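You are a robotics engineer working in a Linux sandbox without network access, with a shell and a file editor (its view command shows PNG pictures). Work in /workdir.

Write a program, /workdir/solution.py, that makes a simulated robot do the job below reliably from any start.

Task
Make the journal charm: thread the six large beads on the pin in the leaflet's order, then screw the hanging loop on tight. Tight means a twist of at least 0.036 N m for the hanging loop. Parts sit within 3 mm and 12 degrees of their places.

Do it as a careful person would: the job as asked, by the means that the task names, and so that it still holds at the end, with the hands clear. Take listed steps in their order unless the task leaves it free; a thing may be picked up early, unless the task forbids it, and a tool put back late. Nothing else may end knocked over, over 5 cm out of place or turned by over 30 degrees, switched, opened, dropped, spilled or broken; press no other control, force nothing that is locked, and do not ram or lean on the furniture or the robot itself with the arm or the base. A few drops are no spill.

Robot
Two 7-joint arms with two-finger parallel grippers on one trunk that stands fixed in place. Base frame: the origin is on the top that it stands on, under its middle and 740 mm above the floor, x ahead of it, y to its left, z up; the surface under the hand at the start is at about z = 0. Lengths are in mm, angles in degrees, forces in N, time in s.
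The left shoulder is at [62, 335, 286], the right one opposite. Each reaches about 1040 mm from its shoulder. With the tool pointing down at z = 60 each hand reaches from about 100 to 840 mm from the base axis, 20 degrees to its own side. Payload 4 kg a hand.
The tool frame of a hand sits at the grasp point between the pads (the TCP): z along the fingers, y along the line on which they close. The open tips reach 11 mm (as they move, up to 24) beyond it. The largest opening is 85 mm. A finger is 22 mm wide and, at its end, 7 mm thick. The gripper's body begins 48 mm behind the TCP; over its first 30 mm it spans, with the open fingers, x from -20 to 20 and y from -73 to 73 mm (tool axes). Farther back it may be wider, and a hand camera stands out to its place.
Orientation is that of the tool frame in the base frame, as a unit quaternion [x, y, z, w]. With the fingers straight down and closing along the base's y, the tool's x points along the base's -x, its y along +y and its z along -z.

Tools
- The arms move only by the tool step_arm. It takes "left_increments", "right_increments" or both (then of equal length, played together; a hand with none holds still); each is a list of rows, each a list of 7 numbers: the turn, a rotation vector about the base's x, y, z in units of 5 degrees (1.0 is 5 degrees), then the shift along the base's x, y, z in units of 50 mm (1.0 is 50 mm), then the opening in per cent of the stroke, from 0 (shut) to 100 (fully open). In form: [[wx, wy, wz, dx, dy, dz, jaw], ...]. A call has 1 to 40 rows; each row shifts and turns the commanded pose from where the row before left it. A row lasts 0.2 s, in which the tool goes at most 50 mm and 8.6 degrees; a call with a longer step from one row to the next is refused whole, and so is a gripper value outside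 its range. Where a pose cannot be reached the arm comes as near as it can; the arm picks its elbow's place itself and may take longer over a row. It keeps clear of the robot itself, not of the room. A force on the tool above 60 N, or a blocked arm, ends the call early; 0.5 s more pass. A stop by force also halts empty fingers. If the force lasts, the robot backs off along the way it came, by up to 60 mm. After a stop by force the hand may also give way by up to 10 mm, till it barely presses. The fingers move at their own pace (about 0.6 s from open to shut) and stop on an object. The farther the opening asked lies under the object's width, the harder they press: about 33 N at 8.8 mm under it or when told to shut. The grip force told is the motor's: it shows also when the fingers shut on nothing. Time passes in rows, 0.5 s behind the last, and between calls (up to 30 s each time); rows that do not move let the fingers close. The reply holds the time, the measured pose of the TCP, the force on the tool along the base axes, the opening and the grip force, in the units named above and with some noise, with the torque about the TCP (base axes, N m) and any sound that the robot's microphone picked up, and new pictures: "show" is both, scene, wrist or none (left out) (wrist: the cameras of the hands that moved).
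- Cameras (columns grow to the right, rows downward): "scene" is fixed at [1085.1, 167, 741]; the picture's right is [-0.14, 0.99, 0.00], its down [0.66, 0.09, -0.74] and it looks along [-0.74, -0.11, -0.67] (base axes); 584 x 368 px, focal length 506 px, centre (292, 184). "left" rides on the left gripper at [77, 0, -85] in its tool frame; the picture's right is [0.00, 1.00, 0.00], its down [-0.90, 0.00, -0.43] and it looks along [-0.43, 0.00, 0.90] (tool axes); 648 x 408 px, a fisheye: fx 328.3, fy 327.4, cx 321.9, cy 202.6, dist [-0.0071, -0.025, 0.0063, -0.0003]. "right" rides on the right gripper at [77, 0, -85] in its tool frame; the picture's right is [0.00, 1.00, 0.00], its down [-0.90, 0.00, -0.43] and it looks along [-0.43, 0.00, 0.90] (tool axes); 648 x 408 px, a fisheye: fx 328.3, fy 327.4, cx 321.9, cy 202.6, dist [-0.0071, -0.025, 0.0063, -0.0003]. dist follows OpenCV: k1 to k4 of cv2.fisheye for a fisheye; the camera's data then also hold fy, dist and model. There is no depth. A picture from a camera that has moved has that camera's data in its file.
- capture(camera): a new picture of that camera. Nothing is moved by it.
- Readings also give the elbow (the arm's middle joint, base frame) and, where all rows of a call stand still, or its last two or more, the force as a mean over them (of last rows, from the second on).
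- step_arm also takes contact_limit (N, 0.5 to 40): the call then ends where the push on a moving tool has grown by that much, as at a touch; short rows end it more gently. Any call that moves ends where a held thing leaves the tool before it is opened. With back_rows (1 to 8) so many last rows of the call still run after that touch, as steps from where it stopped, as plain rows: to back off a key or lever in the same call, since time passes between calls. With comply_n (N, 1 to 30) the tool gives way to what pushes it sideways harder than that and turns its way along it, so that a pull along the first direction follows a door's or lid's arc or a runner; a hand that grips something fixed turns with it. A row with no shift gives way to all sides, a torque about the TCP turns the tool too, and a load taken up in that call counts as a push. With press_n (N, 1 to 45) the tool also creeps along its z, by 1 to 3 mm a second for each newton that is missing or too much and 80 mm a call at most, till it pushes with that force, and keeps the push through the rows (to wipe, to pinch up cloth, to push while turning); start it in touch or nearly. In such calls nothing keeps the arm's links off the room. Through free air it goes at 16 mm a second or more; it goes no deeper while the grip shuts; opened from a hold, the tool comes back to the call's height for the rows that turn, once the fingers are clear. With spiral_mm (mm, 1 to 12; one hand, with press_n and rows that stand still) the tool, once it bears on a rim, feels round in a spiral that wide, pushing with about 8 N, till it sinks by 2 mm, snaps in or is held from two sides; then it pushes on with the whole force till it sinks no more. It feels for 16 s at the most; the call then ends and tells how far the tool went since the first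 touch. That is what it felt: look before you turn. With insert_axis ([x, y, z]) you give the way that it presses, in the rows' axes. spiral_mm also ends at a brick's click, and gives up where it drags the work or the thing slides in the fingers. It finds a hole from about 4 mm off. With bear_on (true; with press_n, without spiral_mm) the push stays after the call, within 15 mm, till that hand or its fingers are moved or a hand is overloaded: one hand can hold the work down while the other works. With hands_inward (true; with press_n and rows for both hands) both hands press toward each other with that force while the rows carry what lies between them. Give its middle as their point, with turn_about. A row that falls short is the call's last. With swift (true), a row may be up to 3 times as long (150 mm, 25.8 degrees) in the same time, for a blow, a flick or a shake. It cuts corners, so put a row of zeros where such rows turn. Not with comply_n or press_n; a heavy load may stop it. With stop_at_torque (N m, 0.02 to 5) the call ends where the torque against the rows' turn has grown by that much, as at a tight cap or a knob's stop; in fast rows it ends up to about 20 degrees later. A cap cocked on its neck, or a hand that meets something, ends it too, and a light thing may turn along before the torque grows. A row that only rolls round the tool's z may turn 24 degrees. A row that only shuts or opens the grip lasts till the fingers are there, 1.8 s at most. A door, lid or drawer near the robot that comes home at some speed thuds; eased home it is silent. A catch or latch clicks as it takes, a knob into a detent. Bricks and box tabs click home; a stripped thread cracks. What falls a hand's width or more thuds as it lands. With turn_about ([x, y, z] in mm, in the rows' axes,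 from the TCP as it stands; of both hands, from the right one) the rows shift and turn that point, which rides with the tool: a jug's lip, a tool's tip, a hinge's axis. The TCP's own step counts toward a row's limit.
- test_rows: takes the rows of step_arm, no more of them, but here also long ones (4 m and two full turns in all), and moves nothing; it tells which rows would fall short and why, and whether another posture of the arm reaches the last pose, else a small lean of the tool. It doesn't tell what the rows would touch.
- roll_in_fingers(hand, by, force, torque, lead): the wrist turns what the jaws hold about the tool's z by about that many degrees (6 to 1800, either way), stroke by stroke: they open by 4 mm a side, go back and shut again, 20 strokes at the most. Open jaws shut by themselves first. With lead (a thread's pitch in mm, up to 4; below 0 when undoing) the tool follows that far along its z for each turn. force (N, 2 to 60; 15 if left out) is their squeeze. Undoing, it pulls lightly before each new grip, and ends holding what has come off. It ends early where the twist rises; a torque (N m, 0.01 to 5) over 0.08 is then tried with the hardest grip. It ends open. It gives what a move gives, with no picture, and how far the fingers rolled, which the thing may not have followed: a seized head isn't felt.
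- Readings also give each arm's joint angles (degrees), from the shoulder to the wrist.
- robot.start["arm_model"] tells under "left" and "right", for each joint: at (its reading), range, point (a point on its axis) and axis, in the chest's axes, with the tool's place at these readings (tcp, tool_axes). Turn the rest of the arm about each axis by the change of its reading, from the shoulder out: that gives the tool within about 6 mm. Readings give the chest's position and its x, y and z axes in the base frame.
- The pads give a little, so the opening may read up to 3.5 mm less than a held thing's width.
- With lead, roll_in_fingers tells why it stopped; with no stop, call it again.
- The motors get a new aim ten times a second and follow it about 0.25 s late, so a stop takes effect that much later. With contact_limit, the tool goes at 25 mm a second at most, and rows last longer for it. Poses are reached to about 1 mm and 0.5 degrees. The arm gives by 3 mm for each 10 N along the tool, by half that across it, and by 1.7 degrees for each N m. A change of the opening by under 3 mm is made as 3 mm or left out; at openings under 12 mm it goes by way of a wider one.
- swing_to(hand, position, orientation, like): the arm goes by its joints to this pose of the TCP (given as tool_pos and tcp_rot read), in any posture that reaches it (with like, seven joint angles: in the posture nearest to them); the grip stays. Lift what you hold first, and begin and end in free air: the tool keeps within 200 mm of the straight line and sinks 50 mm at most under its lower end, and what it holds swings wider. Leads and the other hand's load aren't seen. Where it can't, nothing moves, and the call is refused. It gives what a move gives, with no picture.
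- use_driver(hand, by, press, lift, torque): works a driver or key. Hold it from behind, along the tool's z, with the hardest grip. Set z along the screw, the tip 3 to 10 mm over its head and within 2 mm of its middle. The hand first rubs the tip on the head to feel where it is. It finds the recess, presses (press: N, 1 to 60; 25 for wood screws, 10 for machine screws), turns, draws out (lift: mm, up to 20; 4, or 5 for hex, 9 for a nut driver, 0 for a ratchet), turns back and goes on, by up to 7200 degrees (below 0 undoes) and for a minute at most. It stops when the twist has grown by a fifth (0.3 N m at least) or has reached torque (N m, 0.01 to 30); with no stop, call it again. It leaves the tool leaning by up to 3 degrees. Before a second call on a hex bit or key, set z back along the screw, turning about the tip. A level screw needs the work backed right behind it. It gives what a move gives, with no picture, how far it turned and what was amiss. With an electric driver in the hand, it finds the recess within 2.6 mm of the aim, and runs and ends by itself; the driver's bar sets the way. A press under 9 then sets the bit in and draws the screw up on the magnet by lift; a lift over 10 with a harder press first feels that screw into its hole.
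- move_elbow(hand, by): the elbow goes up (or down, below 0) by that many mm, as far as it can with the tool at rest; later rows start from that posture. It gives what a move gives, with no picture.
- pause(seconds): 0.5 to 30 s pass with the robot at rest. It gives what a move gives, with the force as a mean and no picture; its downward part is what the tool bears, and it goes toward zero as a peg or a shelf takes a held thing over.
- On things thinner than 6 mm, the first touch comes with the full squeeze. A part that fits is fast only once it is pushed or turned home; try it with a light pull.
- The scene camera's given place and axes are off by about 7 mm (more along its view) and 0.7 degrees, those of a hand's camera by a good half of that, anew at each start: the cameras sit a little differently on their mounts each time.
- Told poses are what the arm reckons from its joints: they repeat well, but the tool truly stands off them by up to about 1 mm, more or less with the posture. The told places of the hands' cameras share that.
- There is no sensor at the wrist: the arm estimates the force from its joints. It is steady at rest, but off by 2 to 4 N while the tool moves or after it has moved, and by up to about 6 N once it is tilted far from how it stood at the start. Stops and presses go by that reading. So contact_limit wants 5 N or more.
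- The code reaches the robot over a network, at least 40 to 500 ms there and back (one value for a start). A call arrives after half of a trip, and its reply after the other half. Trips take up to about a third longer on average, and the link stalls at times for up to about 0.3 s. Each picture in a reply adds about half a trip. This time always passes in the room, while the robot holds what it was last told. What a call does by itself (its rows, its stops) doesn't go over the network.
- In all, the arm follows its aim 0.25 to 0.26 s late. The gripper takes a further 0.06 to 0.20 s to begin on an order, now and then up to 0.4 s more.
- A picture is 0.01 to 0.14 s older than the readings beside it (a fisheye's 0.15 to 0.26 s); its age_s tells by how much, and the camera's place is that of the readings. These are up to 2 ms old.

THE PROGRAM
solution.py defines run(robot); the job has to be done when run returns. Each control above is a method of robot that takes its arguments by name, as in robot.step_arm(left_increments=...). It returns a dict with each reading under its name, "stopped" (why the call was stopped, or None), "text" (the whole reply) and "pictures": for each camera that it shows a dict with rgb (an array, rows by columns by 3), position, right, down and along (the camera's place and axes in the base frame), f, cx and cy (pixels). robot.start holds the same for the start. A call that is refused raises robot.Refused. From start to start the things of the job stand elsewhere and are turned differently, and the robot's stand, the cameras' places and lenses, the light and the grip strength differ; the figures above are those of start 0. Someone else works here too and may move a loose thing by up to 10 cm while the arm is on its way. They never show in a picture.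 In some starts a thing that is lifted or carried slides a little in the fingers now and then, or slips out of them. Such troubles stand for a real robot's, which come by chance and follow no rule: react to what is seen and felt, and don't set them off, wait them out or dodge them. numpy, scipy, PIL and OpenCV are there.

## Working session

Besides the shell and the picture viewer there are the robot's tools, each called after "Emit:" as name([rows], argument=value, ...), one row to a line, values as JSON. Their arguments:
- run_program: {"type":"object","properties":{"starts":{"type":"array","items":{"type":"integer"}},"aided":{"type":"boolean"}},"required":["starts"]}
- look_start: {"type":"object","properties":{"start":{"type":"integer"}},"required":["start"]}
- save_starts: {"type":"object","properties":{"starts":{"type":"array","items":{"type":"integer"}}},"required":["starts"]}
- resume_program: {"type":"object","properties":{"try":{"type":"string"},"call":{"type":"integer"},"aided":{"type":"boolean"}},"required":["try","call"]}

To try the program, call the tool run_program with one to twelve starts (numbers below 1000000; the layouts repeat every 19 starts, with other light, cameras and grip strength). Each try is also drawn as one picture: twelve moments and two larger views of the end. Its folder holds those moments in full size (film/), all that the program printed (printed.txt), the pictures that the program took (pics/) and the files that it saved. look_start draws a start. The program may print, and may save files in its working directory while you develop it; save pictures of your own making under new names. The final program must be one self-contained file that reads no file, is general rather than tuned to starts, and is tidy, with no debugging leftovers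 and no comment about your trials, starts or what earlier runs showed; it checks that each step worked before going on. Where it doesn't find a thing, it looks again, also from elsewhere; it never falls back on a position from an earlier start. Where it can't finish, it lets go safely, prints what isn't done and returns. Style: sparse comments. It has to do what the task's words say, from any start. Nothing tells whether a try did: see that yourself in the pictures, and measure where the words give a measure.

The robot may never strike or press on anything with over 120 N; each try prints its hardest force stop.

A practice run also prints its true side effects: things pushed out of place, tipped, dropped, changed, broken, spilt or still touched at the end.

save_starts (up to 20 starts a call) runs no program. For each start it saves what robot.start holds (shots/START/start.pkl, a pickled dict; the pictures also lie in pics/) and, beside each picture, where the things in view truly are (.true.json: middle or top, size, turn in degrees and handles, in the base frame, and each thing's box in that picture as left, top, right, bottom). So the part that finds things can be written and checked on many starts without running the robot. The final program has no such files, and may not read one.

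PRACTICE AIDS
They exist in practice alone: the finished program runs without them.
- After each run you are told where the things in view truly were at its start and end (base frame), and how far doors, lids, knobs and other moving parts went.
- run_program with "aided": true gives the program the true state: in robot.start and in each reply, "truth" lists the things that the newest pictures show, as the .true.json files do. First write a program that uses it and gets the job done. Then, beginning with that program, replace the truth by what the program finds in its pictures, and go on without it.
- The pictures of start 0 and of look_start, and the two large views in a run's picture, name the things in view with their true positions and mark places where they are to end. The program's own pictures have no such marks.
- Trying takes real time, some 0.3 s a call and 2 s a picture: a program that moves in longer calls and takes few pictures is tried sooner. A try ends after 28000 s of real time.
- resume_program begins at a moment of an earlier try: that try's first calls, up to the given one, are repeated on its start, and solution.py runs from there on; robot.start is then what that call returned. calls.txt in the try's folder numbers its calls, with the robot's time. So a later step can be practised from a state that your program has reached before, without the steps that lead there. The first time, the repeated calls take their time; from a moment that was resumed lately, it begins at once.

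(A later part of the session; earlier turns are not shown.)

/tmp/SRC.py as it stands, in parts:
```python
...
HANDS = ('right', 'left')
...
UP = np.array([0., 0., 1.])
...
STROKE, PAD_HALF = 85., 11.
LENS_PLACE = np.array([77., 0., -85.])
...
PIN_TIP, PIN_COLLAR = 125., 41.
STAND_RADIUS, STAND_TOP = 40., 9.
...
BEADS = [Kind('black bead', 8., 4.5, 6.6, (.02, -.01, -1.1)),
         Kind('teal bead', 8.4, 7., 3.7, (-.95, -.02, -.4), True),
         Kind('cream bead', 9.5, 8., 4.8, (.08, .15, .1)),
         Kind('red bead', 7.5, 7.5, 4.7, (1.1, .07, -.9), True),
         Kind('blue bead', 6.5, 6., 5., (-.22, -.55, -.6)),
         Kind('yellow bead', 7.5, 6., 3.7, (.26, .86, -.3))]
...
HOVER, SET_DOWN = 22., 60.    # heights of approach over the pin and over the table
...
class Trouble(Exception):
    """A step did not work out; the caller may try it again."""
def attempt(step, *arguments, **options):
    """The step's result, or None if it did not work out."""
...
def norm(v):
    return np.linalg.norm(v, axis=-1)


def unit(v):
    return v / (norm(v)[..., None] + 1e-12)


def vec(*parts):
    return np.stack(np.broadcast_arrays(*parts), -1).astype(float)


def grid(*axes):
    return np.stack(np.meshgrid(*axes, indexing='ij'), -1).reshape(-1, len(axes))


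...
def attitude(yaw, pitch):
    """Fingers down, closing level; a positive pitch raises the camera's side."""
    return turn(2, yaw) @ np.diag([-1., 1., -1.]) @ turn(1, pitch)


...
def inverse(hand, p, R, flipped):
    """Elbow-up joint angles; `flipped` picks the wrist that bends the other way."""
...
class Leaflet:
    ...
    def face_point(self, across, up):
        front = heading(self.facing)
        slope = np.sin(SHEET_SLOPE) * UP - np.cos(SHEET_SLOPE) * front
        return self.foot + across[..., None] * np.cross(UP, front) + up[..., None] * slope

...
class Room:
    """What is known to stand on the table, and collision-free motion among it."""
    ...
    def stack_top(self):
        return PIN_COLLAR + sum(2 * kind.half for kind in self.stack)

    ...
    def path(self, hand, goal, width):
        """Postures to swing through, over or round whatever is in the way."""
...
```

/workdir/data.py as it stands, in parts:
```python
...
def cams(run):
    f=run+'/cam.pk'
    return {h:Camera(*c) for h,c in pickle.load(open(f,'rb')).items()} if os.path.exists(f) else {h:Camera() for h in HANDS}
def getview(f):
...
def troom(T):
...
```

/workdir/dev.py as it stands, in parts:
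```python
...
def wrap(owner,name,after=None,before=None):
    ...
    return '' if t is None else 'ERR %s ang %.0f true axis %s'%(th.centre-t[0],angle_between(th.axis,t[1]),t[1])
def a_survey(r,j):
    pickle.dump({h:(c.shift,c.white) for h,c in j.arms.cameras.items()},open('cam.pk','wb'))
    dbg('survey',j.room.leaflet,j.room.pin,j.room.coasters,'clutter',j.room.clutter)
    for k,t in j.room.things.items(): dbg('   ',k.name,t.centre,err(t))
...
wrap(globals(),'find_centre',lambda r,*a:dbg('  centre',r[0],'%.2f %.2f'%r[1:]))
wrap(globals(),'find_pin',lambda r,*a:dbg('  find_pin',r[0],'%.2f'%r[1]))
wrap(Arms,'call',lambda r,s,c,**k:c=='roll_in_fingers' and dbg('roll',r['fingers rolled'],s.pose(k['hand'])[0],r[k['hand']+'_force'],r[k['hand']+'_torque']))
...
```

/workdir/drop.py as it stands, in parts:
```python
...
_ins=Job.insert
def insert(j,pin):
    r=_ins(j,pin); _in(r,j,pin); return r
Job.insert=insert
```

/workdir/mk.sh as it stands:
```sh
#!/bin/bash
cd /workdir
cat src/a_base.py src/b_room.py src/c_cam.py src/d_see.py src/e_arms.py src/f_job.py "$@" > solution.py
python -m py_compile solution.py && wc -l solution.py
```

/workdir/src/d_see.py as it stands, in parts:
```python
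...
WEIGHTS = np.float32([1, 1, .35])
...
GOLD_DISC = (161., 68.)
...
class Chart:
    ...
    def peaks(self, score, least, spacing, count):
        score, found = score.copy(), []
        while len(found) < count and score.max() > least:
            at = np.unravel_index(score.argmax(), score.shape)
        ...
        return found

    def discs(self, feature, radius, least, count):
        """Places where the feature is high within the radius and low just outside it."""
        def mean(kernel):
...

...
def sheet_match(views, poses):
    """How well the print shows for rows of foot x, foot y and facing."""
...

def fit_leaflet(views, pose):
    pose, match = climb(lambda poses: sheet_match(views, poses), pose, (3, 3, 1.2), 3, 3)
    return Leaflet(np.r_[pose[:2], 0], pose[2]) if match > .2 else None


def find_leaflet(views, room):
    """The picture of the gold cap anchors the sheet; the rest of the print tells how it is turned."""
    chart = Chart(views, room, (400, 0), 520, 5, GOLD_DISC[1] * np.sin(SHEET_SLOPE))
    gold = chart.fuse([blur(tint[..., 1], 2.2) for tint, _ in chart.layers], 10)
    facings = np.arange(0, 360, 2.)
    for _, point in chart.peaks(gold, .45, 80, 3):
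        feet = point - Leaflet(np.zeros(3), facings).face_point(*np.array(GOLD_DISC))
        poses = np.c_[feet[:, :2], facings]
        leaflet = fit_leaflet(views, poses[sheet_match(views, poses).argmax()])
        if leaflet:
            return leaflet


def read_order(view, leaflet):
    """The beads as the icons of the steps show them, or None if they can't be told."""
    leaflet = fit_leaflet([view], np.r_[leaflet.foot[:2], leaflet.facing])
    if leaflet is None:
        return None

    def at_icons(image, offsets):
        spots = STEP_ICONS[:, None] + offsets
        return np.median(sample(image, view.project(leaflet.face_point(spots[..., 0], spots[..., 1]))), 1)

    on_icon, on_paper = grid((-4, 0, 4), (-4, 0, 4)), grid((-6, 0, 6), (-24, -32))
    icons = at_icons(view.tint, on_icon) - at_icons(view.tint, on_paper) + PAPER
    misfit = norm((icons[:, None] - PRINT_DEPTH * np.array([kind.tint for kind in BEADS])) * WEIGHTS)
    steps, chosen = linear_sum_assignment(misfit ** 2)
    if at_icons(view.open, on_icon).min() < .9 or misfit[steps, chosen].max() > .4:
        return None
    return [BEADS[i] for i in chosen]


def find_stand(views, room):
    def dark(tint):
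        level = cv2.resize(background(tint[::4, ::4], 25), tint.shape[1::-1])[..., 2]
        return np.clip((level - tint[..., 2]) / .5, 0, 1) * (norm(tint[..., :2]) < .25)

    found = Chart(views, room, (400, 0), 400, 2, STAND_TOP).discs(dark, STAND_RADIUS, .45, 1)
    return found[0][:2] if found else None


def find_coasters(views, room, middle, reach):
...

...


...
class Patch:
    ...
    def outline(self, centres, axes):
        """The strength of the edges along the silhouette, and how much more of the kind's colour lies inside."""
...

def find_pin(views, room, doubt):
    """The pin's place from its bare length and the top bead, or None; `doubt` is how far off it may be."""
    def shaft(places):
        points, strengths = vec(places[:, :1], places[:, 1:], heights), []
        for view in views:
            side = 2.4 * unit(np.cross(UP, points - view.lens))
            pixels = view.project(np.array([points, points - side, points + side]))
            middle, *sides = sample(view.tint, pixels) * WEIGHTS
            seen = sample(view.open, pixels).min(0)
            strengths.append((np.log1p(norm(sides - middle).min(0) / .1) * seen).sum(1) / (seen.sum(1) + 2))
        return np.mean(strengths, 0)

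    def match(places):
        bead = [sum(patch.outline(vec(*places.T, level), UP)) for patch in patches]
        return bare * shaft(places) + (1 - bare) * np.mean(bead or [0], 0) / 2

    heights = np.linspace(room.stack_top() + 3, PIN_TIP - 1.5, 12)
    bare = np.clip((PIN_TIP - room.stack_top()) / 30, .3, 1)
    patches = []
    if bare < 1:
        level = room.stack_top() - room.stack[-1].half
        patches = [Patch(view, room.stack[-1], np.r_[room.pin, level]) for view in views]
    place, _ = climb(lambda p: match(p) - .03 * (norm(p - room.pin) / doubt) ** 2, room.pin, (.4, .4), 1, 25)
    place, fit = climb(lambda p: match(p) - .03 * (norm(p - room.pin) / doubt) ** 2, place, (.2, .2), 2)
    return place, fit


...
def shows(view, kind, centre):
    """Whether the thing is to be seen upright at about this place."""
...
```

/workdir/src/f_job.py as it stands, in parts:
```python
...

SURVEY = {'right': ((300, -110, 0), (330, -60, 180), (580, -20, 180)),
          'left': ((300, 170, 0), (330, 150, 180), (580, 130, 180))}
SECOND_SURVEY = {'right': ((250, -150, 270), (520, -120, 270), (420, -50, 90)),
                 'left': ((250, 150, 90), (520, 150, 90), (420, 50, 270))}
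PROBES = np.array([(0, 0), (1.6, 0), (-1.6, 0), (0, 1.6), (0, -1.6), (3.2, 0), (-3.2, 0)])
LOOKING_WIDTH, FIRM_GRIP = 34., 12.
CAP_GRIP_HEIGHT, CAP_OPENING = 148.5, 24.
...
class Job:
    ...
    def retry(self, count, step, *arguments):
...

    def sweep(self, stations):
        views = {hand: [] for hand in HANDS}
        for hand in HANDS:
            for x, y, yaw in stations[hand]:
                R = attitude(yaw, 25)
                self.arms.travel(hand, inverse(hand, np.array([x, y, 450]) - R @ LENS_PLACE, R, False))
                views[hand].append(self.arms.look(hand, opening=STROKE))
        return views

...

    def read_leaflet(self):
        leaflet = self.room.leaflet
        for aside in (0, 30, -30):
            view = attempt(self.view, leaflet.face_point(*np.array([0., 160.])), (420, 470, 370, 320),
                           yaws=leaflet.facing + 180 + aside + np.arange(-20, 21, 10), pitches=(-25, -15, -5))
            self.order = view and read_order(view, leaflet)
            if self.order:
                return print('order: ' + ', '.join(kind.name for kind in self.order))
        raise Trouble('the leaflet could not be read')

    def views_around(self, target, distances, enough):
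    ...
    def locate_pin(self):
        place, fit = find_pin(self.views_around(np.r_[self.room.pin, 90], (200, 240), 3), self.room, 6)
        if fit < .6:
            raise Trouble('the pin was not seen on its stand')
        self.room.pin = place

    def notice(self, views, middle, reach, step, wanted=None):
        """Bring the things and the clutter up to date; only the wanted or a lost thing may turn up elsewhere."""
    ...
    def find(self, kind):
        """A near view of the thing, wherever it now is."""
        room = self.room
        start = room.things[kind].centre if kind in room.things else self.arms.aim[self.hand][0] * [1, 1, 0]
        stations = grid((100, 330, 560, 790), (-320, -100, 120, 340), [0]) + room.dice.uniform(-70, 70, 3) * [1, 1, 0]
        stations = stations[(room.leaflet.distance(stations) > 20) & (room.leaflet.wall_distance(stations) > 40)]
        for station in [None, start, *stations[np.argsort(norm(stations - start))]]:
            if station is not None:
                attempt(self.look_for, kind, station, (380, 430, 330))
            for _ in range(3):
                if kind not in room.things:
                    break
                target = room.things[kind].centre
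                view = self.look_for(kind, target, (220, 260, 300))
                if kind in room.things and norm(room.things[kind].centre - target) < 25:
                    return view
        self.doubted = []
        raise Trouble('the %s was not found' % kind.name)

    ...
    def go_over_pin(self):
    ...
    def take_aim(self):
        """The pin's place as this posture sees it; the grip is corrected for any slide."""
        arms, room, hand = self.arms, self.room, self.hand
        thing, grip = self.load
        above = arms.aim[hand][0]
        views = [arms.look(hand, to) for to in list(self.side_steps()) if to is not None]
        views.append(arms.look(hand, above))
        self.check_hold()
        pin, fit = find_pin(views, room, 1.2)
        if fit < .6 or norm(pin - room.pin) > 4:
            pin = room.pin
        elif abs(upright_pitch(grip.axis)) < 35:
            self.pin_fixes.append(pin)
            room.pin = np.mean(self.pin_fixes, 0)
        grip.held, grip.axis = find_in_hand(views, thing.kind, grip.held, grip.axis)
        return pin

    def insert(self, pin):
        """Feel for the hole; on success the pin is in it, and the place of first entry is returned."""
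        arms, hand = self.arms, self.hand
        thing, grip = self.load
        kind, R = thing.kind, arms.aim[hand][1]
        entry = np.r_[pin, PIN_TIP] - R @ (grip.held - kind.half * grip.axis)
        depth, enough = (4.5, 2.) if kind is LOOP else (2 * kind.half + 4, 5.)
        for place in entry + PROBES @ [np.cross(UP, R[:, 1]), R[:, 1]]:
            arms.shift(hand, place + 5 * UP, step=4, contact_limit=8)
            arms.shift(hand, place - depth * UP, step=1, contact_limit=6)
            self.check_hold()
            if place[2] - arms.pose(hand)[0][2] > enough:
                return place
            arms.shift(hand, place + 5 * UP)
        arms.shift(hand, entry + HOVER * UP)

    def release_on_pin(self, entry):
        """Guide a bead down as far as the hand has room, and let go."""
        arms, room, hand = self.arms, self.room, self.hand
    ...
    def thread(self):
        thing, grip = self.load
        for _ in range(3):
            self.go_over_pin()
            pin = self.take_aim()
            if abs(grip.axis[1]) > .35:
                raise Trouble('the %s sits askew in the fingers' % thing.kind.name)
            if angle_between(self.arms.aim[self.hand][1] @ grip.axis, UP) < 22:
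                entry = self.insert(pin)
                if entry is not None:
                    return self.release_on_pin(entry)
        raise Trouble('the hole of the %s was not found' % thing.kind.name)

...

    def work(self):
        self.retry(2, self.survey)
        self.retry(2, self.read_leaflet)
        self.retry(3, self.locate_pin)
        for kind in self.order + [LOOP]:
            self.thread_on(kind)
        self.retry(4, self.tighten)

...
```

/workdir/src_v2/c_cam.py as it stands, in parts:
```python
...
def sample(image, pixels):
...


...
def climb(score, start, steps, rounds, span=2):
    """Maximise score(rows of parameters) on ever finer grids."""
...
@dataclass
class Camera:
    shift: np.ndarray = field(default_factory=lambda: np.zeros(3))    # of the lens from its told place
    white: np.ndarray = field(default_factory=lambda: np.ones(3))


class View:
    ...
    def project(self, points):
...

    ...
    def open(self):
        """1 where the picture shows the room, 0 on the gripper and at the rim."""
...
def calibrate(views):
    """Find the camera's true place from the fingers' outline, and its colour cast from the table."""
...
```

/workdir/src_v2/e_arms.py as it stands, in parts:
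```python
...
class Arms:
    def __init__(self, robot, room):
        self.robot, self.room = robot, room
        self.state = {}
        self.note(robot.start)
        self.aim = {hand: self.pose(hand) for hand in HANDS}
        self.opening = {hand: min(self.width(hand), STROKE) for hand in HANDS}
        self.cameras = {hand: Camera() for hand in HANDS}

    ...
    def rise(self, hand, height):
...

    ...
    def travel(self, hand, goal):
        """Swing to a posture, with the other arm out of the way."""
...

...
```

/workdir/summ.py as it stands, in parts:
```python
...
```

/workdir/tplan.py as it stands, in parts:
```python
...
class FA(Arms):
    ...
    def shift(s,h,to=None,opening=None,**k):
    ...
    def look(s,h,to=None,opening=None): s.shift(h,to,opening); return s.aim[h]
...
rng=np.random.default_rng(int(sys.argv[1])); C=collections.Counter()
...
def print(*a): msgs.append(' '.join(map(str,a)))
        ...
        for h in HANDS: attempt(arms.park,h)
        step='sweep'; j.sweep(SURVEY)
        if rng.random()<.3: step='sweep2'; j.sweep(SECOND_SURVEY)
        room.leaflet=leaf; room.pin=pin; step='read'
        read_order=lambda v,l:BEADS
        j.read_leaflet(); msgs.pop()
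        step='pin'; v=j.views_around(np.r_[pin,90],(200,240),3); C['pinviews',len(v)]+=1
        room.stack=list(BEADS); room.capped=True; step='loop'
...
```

```bash
cd /workdir && python - <<'E'
def sub(p,a,b):
    s=open(p).read(); assert s.count(a)==1,(p,a,s.count(a)); open(p,'w').write(s.replace(a,b))
p='src/d_see.py'
sub(p,"""def fit_leaflet(views, pose):
    pose, match = climb(lambda poses: sheet_match(views, poses), pose, (3, 3, 1.2), 3, 3)
    return Leaflet(np.r_[pose[:2], 0], pose[2]) if match > .2 else None
""","""def fit_leaflet(views, guesses):
    guess = guesses[sheet_match(views, guesses).argmax()]
    pose, match = climb(lambda poses: sheet_match(views, poses), guess, (3, 3, 1.2), 3, 3)
    return Leaflet(np.r_[pose[:2], 0], pose[2]) if match > .35 else None
""")
sub(p,"""    facings = np.arange(0, 360, 2.)
    for _, point in chart.peaks(gold, .45, 80, 3):
        feet = point - Leaflet(np.zeros(3), facings).face_point(*np.array(GOLD_DISC))
        poses = np.c_[feet[:, :2], facings]
        leaflet = fit_leaflet(views, poses[sheet_match(views, poses).argmax()])
        if leaflet:
            return leaflet
""","""    guesses = grid(np.arange(-16, 17, 8), np.arange(-16, 17, 8), np.arange(0, 360, 2.))
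    guesses[:, :2] -= Leaflet(np.zeros(3), guesses[:, 2]).face_point(*np.array(GOLD_DISC))[:, :2]
    for _, point in chart.peaks(gold, .3, 80, 3):
        leaflet = fit_leaflet(views, guesses + point * [1, 1, 0])
        if leaflet:
            return leaflet
    return None
""")
sub(p,"leaflet = fit_leaflet([view], np.r_[leaflet.foot[:2], leaflet.facing])",
      "leaflet = fit_leaflet([view], np.r_[leaflet.foot[:2], leaflet.facing] + grid((-8, 0, 8), (-8, 0, 8), (-3, 0, 3)))")
sub(p,"discs(dark, STAND_RADIUS, .45, 1)","discs(dark, STAND_RADIUS, .36, 1)")
sub(p,'''def find_pin(views, room, doubt):
    """The pin's place from its bare length and the top bead, or None; `doubt` is how far off it may be."""
    def shaft(places):
        points, strengths = vec(places[:, :1], places[:, 1:], heights), []
        for view in views:
            side = 2.4 * unit(np.cross(UP, points - view.lens))
            pixels = view.project(np.array([points, points - side, points + side]))
            middle, *sides = sample(view.tint, pixels) * WEIGHTS
            seen = sample(view.open, pixels).min(0)
            strengths.append((np.log1p(norm(sides - middle).min(0) / .1) * seen).sum(1) / (seen.sum(1) + 2))
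        return np.mean(strengths, 0)

    def match(places):
        bead = [sum(patch.outline(vec(*places.T, level), UP)) for patch in patches]
        return bare * shaft(places) + (1 - bare) * np.mean(bead or [0], 0) / 2

    heights = np.linspace(room.stack_top() + 3, PIN_TIP - 1.5, 12)
    bare''','''def shaft_match(view, places, lowest):
    """How plainly a thin upright line shows at these places, from the given height up to the pin's tip."""
    points = vec(places[:, :1], places[:, 1:], np.linspace(lowest + 3, PIN_TIP - 1.5, 12))
    side = 2.4 * unit(np.cross(UP, points - view.lens))
    pixels = view.project(np.array([points, points - side, points + side]))
    middle, *sides = sample(view.tint, pixels) * WEIGHTS
    seen = sample(view.open, pixels).min(0)
    return (np.log1p(norm(sides - middle).min(0) / .1) * seen).sum(1) / (seen.sum(1) + 2)


def find_pin(views, near):
    """The bare pin's place from views all round, or None; each camera's squint is solved for with it."""
    offsets, rows, bearings = np.arange(-11, 11, .1), [], []
    for view in views:
        side = unit(np.cross(UP, np.r_[near, 0] - view.lens))[:2]
        match = np.convolve(shaft_match(view, near + offsets[:, None] * side, PIN_COLLAR), np.ones(7) / 7, 'same')
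        if match.max() > .55:
            rows.append([*side, *(view.camera.hand == hand for hand in HANDS)])
            bearings.append(offsets[match.argmax()])
    if len(rows) < 3:
        return None
    rows, bearings = np.vstack([rows, np.diag([.1, .1, .3, .3])]), np.r_[bearings, np.zeros(4)]
    solution = np.linalg.lstsq(rows, bearings, rcond=None)[0]
    return near + solution[:2] if abs(rows @ solution - bearings).max() < 2 else None


def refine_pin(views, room):
    """The pin's place in near views, from its bare length and the top bead, and how well it shows."""
    def match(places):
        shaft = [shaft_match(view, places, room.stack_top()) for view in views]
        bead = [sum(patch.outline(vec(*places.T, level), UP)) for patch in patches]
        return bare * np.mean(shaft, 0) + (1 - bare) * np.mean(bead or [0], 0) / 2 - .02 * norm(places - room.pin) ** 2

    bare''')
sub(p,"""    place, _ = climb(lambda p: match(p) - .03 * (norm(p - room.pin) / doubt) ** 2, room.pin, (.4, .4), 1, 25)
    place, fit = climb(lambda p: match(p) - .03 * (norm(p - room.pin) / doubt) ** 2, place, (.2, .2), 2)
    return place, fit
""","""    place, _ = climb(match, room.pin, (.4, .4), 1, 15)
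    return climb(match, place, (.2, .2), 2)
""")
sub('src/c_cam.py',"class Camera:\n","class Camera:\n    hand: str\n")
sub('src/e_arms.py',"Camera() for","Camera(hand) for")
p='src/f_job.py'
sub(p,"""        place, fit = find_pin(self.views_around(np.r_[self.room.pin, 90], (200, 240), 3), self.room, 6)
        if fit < .6:
""","""        place = find_pin(self.views_around(np.r_[self.room.pin, 90], (200, 240), 4), self.room.pin)
        if place is None:
""")
sub(p,"find_pin(views, room, 1.2)","refine_pin(views, room)")
s=open(p).read()
a=s.index("    def sweep(self, stations):"); b=s.index("    def read_leaflet")
s=s[:a]+'''    def sweep(self, hand, stations):
        views = []
        for x, y, yaw in stations:
            R = attitude(yaw, 25)
            self.arms.travel(hand, inverse(hand, np.array([x, y, 450]) - R @ LENS_PLACE, R, False))
            views.append(self.arms.look(hand, opening=STROKE))
        calibrate(views)
        return views

    def survey(self, count):
        room = self.room
        room.leaflet, room.pin, room.things, room.clutter = None, None, {}, []
        for hand in HANDS:
            self.arms.rise(hand, 400)
        for hand in HANDS:
            attempt(self.arms.park, hand)
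        views = [view for hand in HANDS for view in self.sweep(hand, SURVEY[hand][:count])]
        room.leaflet = find_leaflet(views, room)
        room.pin = find_stand(views, room)
        if room.leaflet is None or room.pin is None:
            raise Trouble('the leaflet or the stand was not found')
        room.coasters = find_coasters(views, room, (400, 0), 480)
        self.notice(views, (400, 0), 440, 2)

'''+s[b:]
open(p,'w').write(s)
sub(p,"""SURVEY = {'right': ((300, -110, 0), (330, -60, 180), (580, -20, 180)),
          'left': ((300, 170, 0), (330, 150, 180), (580, 130, 180))}
SECOND_SURVEY = {'right': ((250, -150, 270), (520, -120, 270), (420, -50, 90)),
                 'left': ((250, 150, 90), (520, 150, 90), (420, 50, 270))}
PROBES = np.array([(0, 0), (1.6, 0), (-1.6, 0), (0, 1.6), (0, -1.6), (3.2, 0), (-3.2, 0)])
""","""SURVEY = {'right': ((300, -110, 0), (330, -60, 180), (580, -20, 180),    # the lens's x, y and the hand's yaw
                    (250, -150, 270), (520, -120, 270), (420, -50, 90)),
          'left': ((300, 170, 0), (330, 150, 180), (580, 130, 180),
                   (250, 150, 90), (520, 150, 90), (420, 50, 270))}
PROBE_STEP = 1.6
PROBES = (((0, 0), (1, 0), (-1, 0), (0, 1), (0, -1), (2, 0), (-2, 0)),
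          ((0, 0), (1, 1), (-1, 1), (1, -1), (-1, -1), (0, 2), (0, -2)),
          ((0, 0), (2, 1), (-2, 1), (2, -1), (-2, -1)))
""")
sub(p,"def insert(self, pin):","def insert(self, pin, probes):")
sub(p,"entry + PROBES @ [","entry + PROBE_STEP * np.array(probes) @ [")
sub(p,"""        arms.shift(hand, entry + HOVER * UP)

""","""        arms.shift(hand, entry + HOVER * UP)
        return None

""")
sub(p,"""        for _ in range(3):
            self.go_over_pin()""","""        for probes in PROBES:
            self.go_over_pin()""")
sub(p,"self.insert(pin)","self.insert(pin, probes)")
sub(p,"""    def work(self):
        self.retry(2, self.survey)
        self.retry(2, self.read_leaflet)
        self.retry(3, self.locate_pin)
""","""    def take_stock(self, stations):
        self.survey(stations)
        self.retry(2, self.read_leaflet)
        self.retry(3, self.locate_pin)
        return True

    def work(self):
        if not attempt(self.take_stock, 3):
            self.retry(2, self.take_stock, 6)
""")
sub('data.py',"{h:Camera(*c) for","{h:Camera(h,*c) for"); sub('data.py',"{h:Camera() for","{h:Camera(h) for")
sub('dev.py',"def a_survey(r,j):","def a_survey(r,j,n):")
sub('dev.py',"wrap(globals(),'find_pin',","wrap(globals(),'refine_pin',")
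sub('drop.py',"""def insert(j,pin):
    r=_ins(j,pin)""","""def insert(j,pin,probes):
    r=_ins(j,pin,probes)""")
sub('tplan.py',"j.sweep(SURVEY)\n","calibrate=lambda v:0; [j.sweep(h,SURVEY[h][:rng.choice([3,6])]) for h in HANDS]\n")
sub('tplan.py',"        if rng.random()<.3: step='sweep2'; j.sweep(SECOND_SURVEY)\n","")
sub('tplan.py',"(200,240),3)","(200,240),4)")
E
cat > t_g.py <<'E'
from data import *
import re
for run in sorted(glob.glob('runs/01[459]_*')+glob.glob('runs/02[37]_*')):
    if not os.path.exists(run+'/log.txt'): continue
    vs=views(run,'sweep'); T={}
    for v in vs: T.update(v.truth)
    tr=troom(T); r=Room(); vs=vs[:6]; t0=time.time()
    r.leaflet=find_leaflet(vs,r); t=time.time()-t0; p0=find_stand(vs,r)
    rv=views(run,'read_leaf'); pv=views(run,'locate_pin')
    p=find_pin(pv,p0) if pv else None
    bad=norm(r.leaflet.foot-tr.leaflet.foot)>7 or abs((r.leaflet.facing-tr.leaflet.facing+180)%360-180)>2 or p is None or norm(p-tr.pin)>1.3 or not rv or read_order(rv[0],r.leaflet)!=BEADS
    if bad: print(run[5:],r.leaflet.foot-tr.leaflet.foot,'%.1f'%((r.leaflet.facing-tr.leaflet.facing+180)%360-180),p0-tr.pin,None if p is None else p-tr.pin,rv and read_order(rv[0],r.leaflet)==BEADS,'%.1fs'%t)
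E
export OMP_NUM_THREADS=1; python t_g.py & python tplan.py 7 200; wait
```

```text
015_start36 [ 4.5  -1.76  0.  ] 0.1 [0. 1.] [1.45 1.17] True 0.5s
023_start116 [4.06 3.86 0.  ] -0.9 [2. 1.] None [] 0.6s
Counter({('pinviews', 4): 200})
```

```bash
cd /workdir && ./mk.sh dev.py
```

```text
1629 solution.py
```

Emit:
run_program(starts=[103,104,117,119,127,128,129,130,131,132], aided=true)

```text
start 103: the program ran to its end; ended at 672 s after 240 calls; force stops 0; side effects: none; picture: runs/028_start103/film.png
truly, at the start (base frame, mm): large black bead middle [324.0, -182.0, 11.0], turned -94.0 degrees; large teal bead middle [389.0, -18.0, 7.0], turned 80.0 degrees; large cream bead middle [391.0, -90.0, 8.0], turned -104.0 degrees; large red bead middle [265.0, 219.0, 14.0], turned 65.0 degrees; large blue bead middle [163.0, 16.0, 6.0], turned -18.0 degrees; large yellow bead middle [232.0, -81.0, 12.0], turned -93.0 degrees; hanging loop middle [120.0, 50.0, 6.0], turned 121.0 degrees; leaflet middle [541.0, 115.0, 133.0], turned -90.0 degrees; glue stick middle [650.0, -530.0, 49.0], turned -90.0 degrees; cork coaster middle [296.0, 163.0, 3.0], turned -82.0 degrees; small red bead middle [271.0, 120.0, 11.0], turned -82.0 degrees; charm pin middle [255.0, 0.0, 67.0], turned -90.0 degrees; small teal bead middle [288.0, -113.0, 11.0], turned -88.0 degrees; cork coaster middle [264.0, -149.0, 3.0], turned -88.0 degrees
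truly, at the end (base frame, mm): large black bead middle [255.0, 0.0, 46.0], turned -103.0 degrees; large teal bead middle [255.0, 0.0, 57.0], turned 63.0 degrees; large cream bead middle [255.0, 0.0, 72.0], turned -102.0 degrees; large red bead middle [255.0, 0.0, 88.0], turned 56.0 degrees; large blue bead middle [255.0, 0.0, 101.0], turned -17.0 degrees; large yellow bead middle [255.0, 0.0, 113.0], turned -102.0 degrees; hanging loop middle [255.0, 0.0, 130.0], turned -161.0 degrees
order: black bead, teal bead, cream bead, red bead, blue bead, yellow bead
black bead is on the pin
  the teal bead has moved
teal bead is on the pin
cream bead is on the pin
red bead is on the pin
blue bead is on the pin
yellow bead is on the pin
hanging loop is on the pin
hanging loop is tight
robot time 672 cpu 17

start 104: the program ran to its end; ended at 676 s after 220 calls; force stops 0; side effects: none; picture: runs/028_start104/film.png
truly, at the start (base frame, mm): large black bead middle [524.0, -41.0, 5.0], turned -48.0 degrees; large teal bead middle [567.0, -9.0, 7.0], turned 97.0 degrees; large cream bead middle [432.0, -15.0, 8.0], turned 94.0 degrees; large red bead middle [691.0, 126.0, 14.0], turned -40.0 degrees; large blue bead middle [328.0, 223.0, 6.0], turned 171.0 degrees; large yellow bead middle [509.0, 119.0, 6.0], turned -179.0 degrees; hanging loop middle [299.0, 24.0, 12.0], turned 43.0 degrees; leaflet middle [514.0, -270.0, 133.0], turned 174.0 degrees; small teal bead middle [350.0, -25.0, 11.0], turned -153.0 degrees; charm pin middle [500.0, 45.0, 67.0], turned 180.0 degrees; cork coaster middle [307.0, -19.0, 3.0], turned -153.0 degrees; small red bead middle [649.0, 177.0, 11.0], turned 170.0 degrees; cork coaster middle [683.0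, 141.0, 3.0], turned 170.0 degrees
truly, at the end (base frame, mm): large black bead middle [500.0, 45.0, 46.0], turned -50.0 degrees; large teal bead middle [500.0, 45.0, 57.0], turned 94.0 degrees; large cream bead middle [500.0, 45.0, 72.0], turned 110.0 degrees; large red bead middle [500.0, 45.0, 88.0], turned -57.0 degrees; large blue bead middle [500.0, 45.0, 101.0], turned 146.0 degrees; large yellow bead middle [500.0, 45.0, 113.0], turned -179.0 degrees; hanging loop middle [500.0, 45.0, 130.0], turned 31.0 degrees
order: black bead, teal bead, cream bead, red bead, blue bead, yellow bead
black bead is on the pin
teal bead is on the pin
cream bead is on the pin
red bead is on the pin
blue bead is on the pin
yellow bead is on the pin
hanging loop is on the pin
hanging loop is tight
robot time 676 cpu 14

start 117: the program ran to its end; ended at 759 s after 266 calls; force stops 0; side effects: none; picture: runs/028_start117/film.png
truly, at the start (base frame, mm): large black bead middle [443.0, 162.0, 8.0], turned 93.0 degrees; large teal bead middle [547.0, -75.0, 7.0], turned -160.0 degrees; large cream bead middle [531.0, 137.0, 8.0], turned -151.0 degrees; large red bead middle [798.0, 116.0, 8.0], turned -50.0 degrees; large blue bead middle [487.0, 189.0, 6.0], turned 19.0 degrees; large yellow bead middle [458.0, -82.0, 6.0], turned 173.0 degrees; hanging loop middle [419.0, -17.0, 6.0], turned -70.0 degrees; leaflet middle [434.0, -227.0, 133.0], turned -180.0 degrees; charm pin middle [500.0, 45.0, 67.0], turned 180.0 degrees; small teal bead middle [373.0, 110.0, 11.0], turned 160.0 degrees; cork coaster middle [348.0, 145.0, 3.0], turned 160.0 degrees
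truly, at the end (base frame, mm): large black bead middle [500.0, 45.0, 46.0], turned -5.0 degrees; large teal bead middle [500.0, 45.0, 57.0], turned -147.0 degrees; large cream bead middle [500.0, 45.0, 72.0], turned -154.0 degrees; large red bead middle [500.0, 45.0, 88.0], turned 161.0 degrees; large blue bead middle [500.0, 45.0, 101.0], turned 7.0 degrees; large yellow bead middle [500.0, 45.0, 113.0], turned 179.0 degrees; hanging loop middle [500.0, 45.0, 130.0], turned -42.0 degrees
order: black bead, teal bead, cream bead, red bead, blue bead, yellow bead
black bead is on the pin
teal bead is on the pin
cream bead is on the pin
red bead is on the pin
blue bead is on the pin
yellow bead is on the pin
hanging loop is on the pin
hanging loop is tight
robot time 759 cpu 16

start 119: the program ran to its end; ended at 682 s after 254 calls; force stops 0; side effects: none; picture: runs/028_start119/film.png
truly, at the start (base frame, mm): large black bead middle [188.0, -124.0, 11.0], turned 148.0 degrees; large teal bead middle [58.0, 150.0, 7.0], turned 30.0 degrees; large cream bead middle [305.0, -217.0, 8.0], turned 65.0 degrees; large red bead middle [366.0, 196.0, 8.0], turned 105.0 degrees; large blue bead middle [414.0, -84.0, 6.0], turned -63.0 degrees; large yellow bead middle [4.0, 211.0, 6.0], turned -125.0 degrees; hanging loop middle [346.0, 294.0, 6.0], turned 110.0 degrees; leaflet middle [593.0, -14.0, 133.0], turned -84.0 degrees; charm pin middle [205.0, 100.0, 67.0], turned -90.0 degrees; glue stick middle [600.0, -430.0, 49.0], turned -90.0 degrees; cork coaster middle [205.0, 265.0, 3.0], turned -90.0 degrees; small red bead middle [175.0, 225.0, 11.0], turned -90.0 degrees; small teal bead middle [178.0, -40.0, 11.0], turned -88.0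 degrees; cork coaster middle [155.0, -76.0, 3.0], turned -88.0 degrees
truly, at the end (base frame, mm): large black bead middle [205.0, 100.0, 46.0], turned 146.0 degrees; large teal bead middle [205.0, 100.0, 57.0], turned 13.0 degrees; large cream bead middle [205.0, 100.0, 72.0], turned 70.0 degrees; large red bead middle [205.0, 100.0, 88.0], turned 70.0 degrees; large blue bead middle [205.0, 100.0, 101.0], turned -65.0 degrees; large yellow bead middle [205.0, 100.0, 113.0], turned -164.0 degrees; hanging loop middle [205.0, 100.0, 130.0], turned 158.0 degrees
order: black bead, teal bead, cream bead, red bead, blue bead, yellow bead
  the black bead has moved
black bead is on the pin
teal bead is on the pin
cream bead is on the pin
red bead is on the pin
blue bead is on the pin
yellow bead is on the pin
hanging loop is on the pin
hanging loop is tight
robot time 682 cpu 15

start 127: the program ran to its end; ended at 665 s after 230 calls; force stops 0; side effects: none; picture: runs/028_start127/film.png
truly, at the start (base frame, mm): large black bead middle [367.0, -46.0, 5.0], turned -129.0 degrees; large teal bead middle [542.0, -125.0, 7.0], turned 168.0 degrees; large cream bead middle [492.0, -86.0, 8.0], turned -147.0 degrees; large red bead middle [576.0, 226.0, 14.0], turned -116.0 degrees; large blue bead middle [461.0, -2.0, 6.0], turned -84.0 degrees; large yellow bead middle [437.0, -72.0, 6.0], turned 113.0 degrees; hanging loop middle [546.0, 10.0, 6.0], turned -113.0 degrees; charm pin middle [450.0, 95.0, 67.0], turned 180.0 degrees; small teal bead middle [320.0, 70.0, 11.0], turned -180.0 degrees; cork coaster middle [285.0, 95.0, 3.0], turned -180.0 degrees; leaflet middle [565.0, -268.0, 133.0], turned -179.0 degrees; cork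 coaster middle [597.0, 158.0, 3.0], turned 175.0 degrees
truly, at the end (base frame, mm): large black bead middle [450.0, 95.0, 46.0], turned -117.0 degrees; large teal bead middle [450.0, 95.0, 57.0], turned -178.0 degrees; large cream bead middle [450.0, 95.0, 72.0], turned -124.0 degrees; large red bead middle [450.0, 95.0, 88.0], turned -133.0 degrees; large blue bead middle [450.0, 95.0, 101.0], turned -81.0 degrees; large yellow bead middle [450.0, 95.0, 113.0], turned 123.0 degrees; hanging loop middle [450.0, 95.0, 130.0], turned 17.0 degrees
order: black bead, teal bead, cream bead, red bead, blue bead, yellow bead
black bead is on the pin
teal bead is on the pin
cream bead is on the pin
red bead is on the pin
blue bead is on the pin
yellow bead is on the pin
  the hanging loop has moved
hanging loop is on the pin
hanging loop is tight
robot time 665 cpu 15

start 128: the program ran to its end; ended at 681 s after 241 calls; force stops 0; side effects: none; picture: runs/028_start128/film.png
truly, at the start (base frame, mm): large black bead middle [363.0, -98.0, 5.0], turned -91.0 degrees; large teal bead middle [109.0, 176.0, 7.0], turned 110.0 degrees; large cream bead middle [365.0, -21.0, 8.0], turned -35.0 degrees; large red bead middle [251.0, 262.0, 14.0], turned 135.0 degrees; large blue bead middle [206.0, 92.0, 6.0], turned -155.0 degrees; large yellow bead middle [154.0, 320.0, 6.0], turned -17.0 degrees; hanging loop middle [252.0, 112.0, 12.0], turned -20.0 degrees; leaflet middle [532.0, 145.0, 133.0], turned -86.0 degrees; cork coaster middle [260.0, 193.0, 3.0], turned -95.0 degrees; small red bead middle [227.0, 156.0, 11.0], turned -95.0 degrees; small teal bead middle [280.0, -80.0, 11.0], turned -90.0 degrees; charm pin middle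 [255.0, 50.0, 67.0], turned -90.0 degrees; cork coaster middle [255.0, -115.0, 3.0], turned -90.0 degrees
truly, at the end (base frame, mm): large black bead middle [255.0, 50.0, 46.0], turned -93.0 degrees; large teal bead middle [255.0, 50.0, 57.0], turned 87.0 degrees; large cream bead middle [255.0, 50.0, 72.0], turned -20.0 degrees; large red bead middle [255.0, 50.0, 88.0], turned 123.0 degrees; large blue bead middle [255.0, 50.0, 101.0], turned -163.0 degrees; large yellow bead middle [255.0, 50.0, 113.0], turned 48.0 degrees; hanging loop middle [255.0, 50.0, 130.0], turned 143.0 degrees
order: black bead, teal bead, cream bead, red bead, blue bead, yellow bead
black bead is on the pin
teal bead is on the pin
cream bead is on the pin
red bead is on the pin
blue bead is on the pin
yellow bead is on the pin
hanging loop is on the pin
hanging loop is tight
robot time 681 cpu 17

start 129: the program ran to its end; ended at 679 s after 217 calls; force stops 0; side effects: none; picture: runs/028_start129/film.png
truly, at the start (base frame, mm): large black bead middle [281.0, 97.0, 11.0], turned 101.0 degrees; large teal bead middle [635.0, 49.0, 13.0], turned 22.0 degrees; large cream bead middle [560.0, -30.0, 8.0], turned 14.0 degrees; large red bead middle [368.0, -67.0, 8.0], turned -145.0 degrees; large blue bead middle [608.0, -49.0, 6.0], turned 131.0 degrees; large yellow bead middle [776.0, 89.0, 6.0], turned -75.0 degrees; hanging loop middle [676.0, 185.0, 12.0], turned 172.0 degrees; leaflet middle [626.0, -245.0, 133.0], turned -167.0 degrees; charm pin middle [500.0, 45.0, 67.0], turned 180.0 degrees; small teal bead middle [371.0, 64.0, 11.0], turned 163.0 degrees; cork coaster middle [345.0, 98.0, 3.0], turned 163.0 degrees
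truly, at the end (base frame, mm): large black bead middle [500.0, 45.0, 46.0], turned 109.0 degrees; large teal bead middle [500.0, 45.0, 57.0], turned 6.0 degrees; large cream bead middle [500.0, 45.0, 72.0], turned 14.0 degrees; large red bead middle [500.0, 45.0, 88.0], turned -121.0 degrees; large blue bead middle [500.0, 45.0, 101.0], turned 131.0 degrees; large yellow bead middle [500.0, 45.0, 113.0], turned 136.0 degrees; hanging loop middle [500.0, 45.0, 130.0], turned -30.0 degrees
order: black bead, teal bead, cream bead, red bead, blue bead, yellow bead
  the black bead has moved
black bead is on the pin
teal bead is on the pin
cream bead is on the pin
red bead is on the pin
blue bead is on the pin
yellow bead is on the pin
hanging loop is on the pin
hanging loop is tight
robot time 678 cpu 15

start 130: the program ran to its end; ended at 737 s after 260 calls; force stops 0; side effects: none; picture: runs/028_start130/film.png
truly, at the start (base frame, mm): large black bead middle [95.0, -147.0, 5.0], turned -137.0 degrees; large teal bead middle [201.0, 2.0, 8.0], turned -14.0 degrees; large cream bead middle [160.0, 16.0, 8.0], turned 159.0 degrees; large red bead middle [350.0, -12.0, 8.0], turned 61.0 degrees; large blue bead middle [290.0, -51.0, 6.0], turned -19.0 degrees; large yellow bead middle [180.0, -35.0, 6.0], turned 134.0 degrees; hanging loop middle [445.0, 44.0, 6.0], turned -61.0 degrees; leaflet middle [635.0, 27.0, 133.0], turned -87.0 degrees; charm pin middle [255.0, 0.0, 67.0], turned -90.0 degrees; cork coaster middle [255.0, 165.0, 3.0], turned -90.0 degrees; small red bead middle [225.0, 125.0, 11.0], turned -90.0 degrees; small teal bead middle [280.0, -130.0, 11.0], turned -90.0 degrees; cork coaster middle [255.0, -165.0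, 3.0], turned -90.0 degrees; glue stick middle [650.0, -530.0, 49.0], turned -90.0 degrees
truly, at the end (base frame, mm): large black bead middle [255.0, 0.0, 46.0], turned -110.0 degrees; large teal bead middle [255.0, 0.0, 57.0], turned 12.0 degrees; large cream bead middle [255.0, 0.0, 72.0], turned 175.0 degrees; large red bead middle [255.0, 0.0, 88.0], turned 48.0 degrees; large blue bead middle [255.0, 0.0, 101.0], turned -14.0 degrees; large yellow bead middle [255.0, 0.0, 113.0], turned 139.0 degrees; hanging loop middle [255.0, 0.0, 130.0], turned -67.0 degrees
order: black bead, teal bead, cream bead, red bead, blue bead, yellow bead
black bead is on the pin
teal bead is on the pin
cream bead is on the pin
red bead is on the pin
blue bead is on the pin
yellow bead is on the pin
hanging loop is on the pin
hanging loop is tight
robot time 737 cpu 18

start 131: the program ran to its end; ended at 681 s after 252 calls; force stops 0; side effects: none; picture: runs/028_start131/film.png
truly, at the start (base frame, mm): large black bead middle [222.0, 181.0, 5.0], turned 95.0 degrees; large teal bead middle [469.0, -92.0, 7.0], turned 123.0 degrees; large cream bead middle [349.0, -92.0, 14.0], turned -177.0 degrees; large red bead middle [485.0, -24.0, 8.0], turned 56.0 degrees; large blue bead middle [361.0, 213.0, 6.0], turned 129.0 degrees; large yellow bead middle [493.0, 140.0, 6.0], turned -93.0 degrees; hanging loop middle [569.0, -122.0, 6.0], turned 15.0 degrees; leaflet middle [536.0, -311.0, 133.0], turned -173.0 degrees; small teal bead middle [346.0, -35.0, 11.0], turned -165.0 degrees; charm pin middle [500.0, 45.0, 67.0], turned 180.0 degrees; cork coaster middle [305.0, -20.0, 3.0], turned -165.0 degrees; small red bead middle [625.0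, 75.0, 11.0], turned 180.0 degrees; cork coaster middle [665.0, 45.0, 3.0], turned 180.0 degrees
truly, at the end (base frame, mm): large black bead middle [500.0, 45.0, 46.0], turned 63.0 degrees; large teal bead middle [500.0, 45.0, 57.0], turned 139.0 degrees; large cream bead middle [500.0, 45.0, 72.0], turned -169.0 degrees; large red bead middle [500.0, 45.0, 88.0], turned 57.0 degrees; large blue bead middle [500.0, 45.0, 101.0], turned 111.0 degrees; large yellow bead middle [500.0, 45.0, 113.0], turned -108.0 degrees; hanging loop middle [500.0, 45.0, 130.0], turned 82.0 degrees
order: black bead, teal bead, cream bead, red bead, blue bead, yellow bead
black bead is on the pin
teal bead is on the pin
cream bead is on the pin
red bead is on the pin
blue bead is on the pin
  the yellow bead has moved
yellow bead is on the pin
  stopped (right hand): the held thing left the tool; the commanded pose is now the measured one
  the hanging loop is not in the fingers
hanging loop is on the pin
hanging loop is tight
robot time 681 cpu 18

start 132: the program ran to its end; ended at 628 s after 220 calls; force stops 0; side effects: none; picture: runs/028_start132/film.png
truly, at the start (base frame, mm): large black bead middle [262.0, -51.0, 5.0], turned 14.0 degrees; large teal bead middle [300.0, 171.0, 13.0], turned 161.0 degrees; large cream bead middle [387.0, 168.0, 8.0], turned 144.0 degrees; large red bead middle [690.0, 181.0, 8.0], turned 67.0 degrees; large blue bead middle [230.0, 166.0, 12.0], turned -155.0 degrees; large yellow bead middle [377.0, -70.0, 6.0], turned 13.0 degrees; hanging loop middle [289.0, -9.0, 6.0], turned 79.0 degrees; leaflet middle [509.0, -206.0, 133.0], turned -179.0 degrees; charm pin middle [400.0, 45.0, 67.0], turned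 180.0 degrees; small red bead middle [525.0, 75.0, 11.0], turned 180.0 degrees; cork coaster middle [565.0, 45.0, 3.0], turned 180.0 degrees; small teal bead middle [269.0, 135.0, 11.0], turned -165.0 degrees; cork coaster middle [228.0, 150.0, 3.0], turned -165.0 degrees
truly, at the end (base frame, mm): large black bead middle [400.0, 45.0, 46.0], turned 43.0 degrees; large teal bead middle [400.0, 45.0, 57.0], turned 150.0 degrees; large cream bead middle [400.0, 45.0, 72.0], turned 135.0 degrees; large red bead middle [400.0, 45.0, 88.0], turned 51.0 degrees; large blue bead middle [400.0, 45.0, 101.0], turned -177.0 degrees; large yellow bead middle [400.0, 45.0, 113.0], turned 27.0 degrees; hanging loop middle [400.0, 45.0, 130.0], turned 30.0 degrees
order: black bead, teal bead, cream bead, red bead, blue bead, yellow bead
black bead is on the pin
teal bead is on the pin
cream bead is on the pin
red bead is on the pin
blue bead is on the pin
yellow bead is on the pin
hanging loop is on the pin
hanging loop is tight
robot time 628 cpu 14
```

```bash
cd /workdir && ls && cat mk.sh && python summ.py runs/028_* 2>&1 | tail -40
```

```text
__pycache__
ba.py
bind.py
cam0.py
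col.py
col1.py
data.py
dev.py
dist.py
drop.py
edge.py
ex1.py
ex2.py
ex3.py
ex4.py
ex5.py
fing.py
fing2.py
geo.py
kin0.py
lib0.py
lib1.py
mk.sh
mont.py
pics
runs
shots
solution.py
src
src_v1
src_v2
start0
summ.py
t_a.py
t_b.py
t_c.py
t_d.py
t_e.py
t_f.py
t_g.py
tcal.py
tcap.py
tclose.py
thand.py
tmp_a.png
tonpin.py
tp1.txt
tp11.txt
tp12.txt
tp2.txt
tp3.txt
tp4.txt
tpath.py
tplan.py
trand.py
truth.py
tshape.py
tsurv.py
tteal.py
ttwin.py
v1.py
v2.py
v3.py
v4.py
v5.py
v6.py
v7.py
v8.py
v9.py
#!/bin/bash
cd /workdir
cat src/a_base.py src/b_room.py src/c_cam.py src/d_see.py src/e_arms.py src/f_job.py "$@" > solution.py
python -m py_compile solution.py && wc -l solution.py
   rolled [450.0, 450.0, 450.0, 450.0, 401.0, 2.0] 2203.0
== runs/028_start127
 257.0 aim [450.09  94.31] ERR [ 0.09 -0.69] held [-0.31  0.   18.3 ] axis [ 0.  0. -1.] TRUE [ 1.55 -0.68 18.  ] [ 0. -0. -1.] w 14.8 f 18
 338.8   STOP stopped in row 10 (left hand): the force on the tool changed by as much as was asked; the commanded pose now lies on the row's line, as far 
 343.3   STOP stopped in row 10 (left hand): the force on the tool changed by as much as was asked; the commanded pose now lies on the row's line, as far 
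 359.1 grip cost 15.4 right [-6.  -0.  19.5] [1. 0. 0.] pitch 0 tilt 90 26.0 False
 378.8 ##   the hanging loop has moved
   rolled [450.0, 450.0, 450.0, 450.0, 397.0, 2.0] 2199.0
== runs/028_start128
 330.8 grip cost 18.9 right [ 7.08 -0.   20.36] [-0.26  0.   -0.97] pitch -15 tilt -15 29.0 False
 375.8 grip cost 35.2 right [ 6.  -0.  19.5] [-1.  0.  0.] pitch 0 tilt -90 26.0 False
 402.8 put down [350.1  24.6  86. ]
   rolled [450.0, 450.0, 450.0, 450.0, 381.0, 2.0] 2183.0
== runs/028_start129
 118.3 ##   the black bead has moved
 124.8 inspect [316.45  62.59  10.5 ] [0. 0. 1.] 6.0 ERR [-1.55  1.59 -0.5 ] ang 0 true axis [0. 0. 1.]
 419.2 aim [499.04  43.41] ERR [-0.96 -1.59] held [-6.46  0.   19.54] axis [1. 0. 0.] TRUE [-6.09 -1.21 19.29] [ 1.  0. -0.] w 12.0 f 19
   rolled [450.0, 450.0, 450.0, 450.0, 378.0, 2.0] 2180.0
== runs/028_start130
 192.7 inspect [200.56   2.23   8.04] [-0.66  0.02  0.75] 0.0 ERR [-0.44  0.23  0.04] ang 51 true axis [-0.17 -0.7   0.69]
 192.7 grip cost 36.4 left [ 3.   -0.   22.91] [ 0.66  0.   -0.75] pitch 0 tilt 41 30.8 False
 199.4 above [200.11   2.3    8.04] 0.0 ERR [-0.89  0.3   0.04] ang 51 true axis [-0.17 -0.7   0.69]
 218.9 put down [374.1  50.1  86.2]
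 250.1 inspect [378.88  57.8    8.13] [-0.14 -0.73  0.67] 0.0 ERR [-0.12 -0.2   0.13] ang 61 true axis [ 0.7  -0.15  0.69]
 254.5 above [379.33  58.25   8.13] 0.0 ERR [0.33 0.25 0.13] ang 61 true axis [ 0.7  -0.15  0.69]
 279.2   STOP stopped in row 17 (left hand): the force on the tool changed by as much as was asked; the commanded pose now lies on the row's line, as far 
   rolled [450.0, 450.0, 450.0, 450.0, 397.0, 2.0] 2199.0
== runs/028_start131
 308.4 ##   the yellow bead has moved
 345.1 grip cost 14.3 right [-6.   0.  19.5] [ 1. -0.  0.] pitch 0 tilt 90 26.0 False
 371.3   STOP stopped (right hand): the held thing left the tool; the commanded pose is now the measured one
 371.3   SOUND heard: thud
 371.3 ##   stopped (right hand): the held thing left the tool; the commanded pose is now the measured one
 371.3 ##   the hanging loop is not in the fingers
 453.1 aim [501.52  45.06] ERR [1.52 0.06] held [-0.96  0.   19.43] axis [ 0.  0. -1.] TRUE [-1.89  0.59 18.39] [ 0. -0. -1.] w 12.0 f 16
 457.9   STOP stopped in row 10 (left hand): the force on the tool changed by as much as was asked; the commanded pose now lies on the row's line, as far 
   rolled [450.0, 450.0, 450.0, 450.0, 390.0, 2.0] 2192.0
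== runs/028_start132
 381.0 aim [401.29  45.47] ERR [1.29 0.47] held [-6.13  0.   19.35] axis [ 1. -0.  0.] TRUE [-6.24 -0.02 18.3 ] [ 1.   -0.    0.02] w 12.0 f 20
   rolled [450.0, 450.0, 450.0, 450.0, 397.0, 2.0] 2199.0
```

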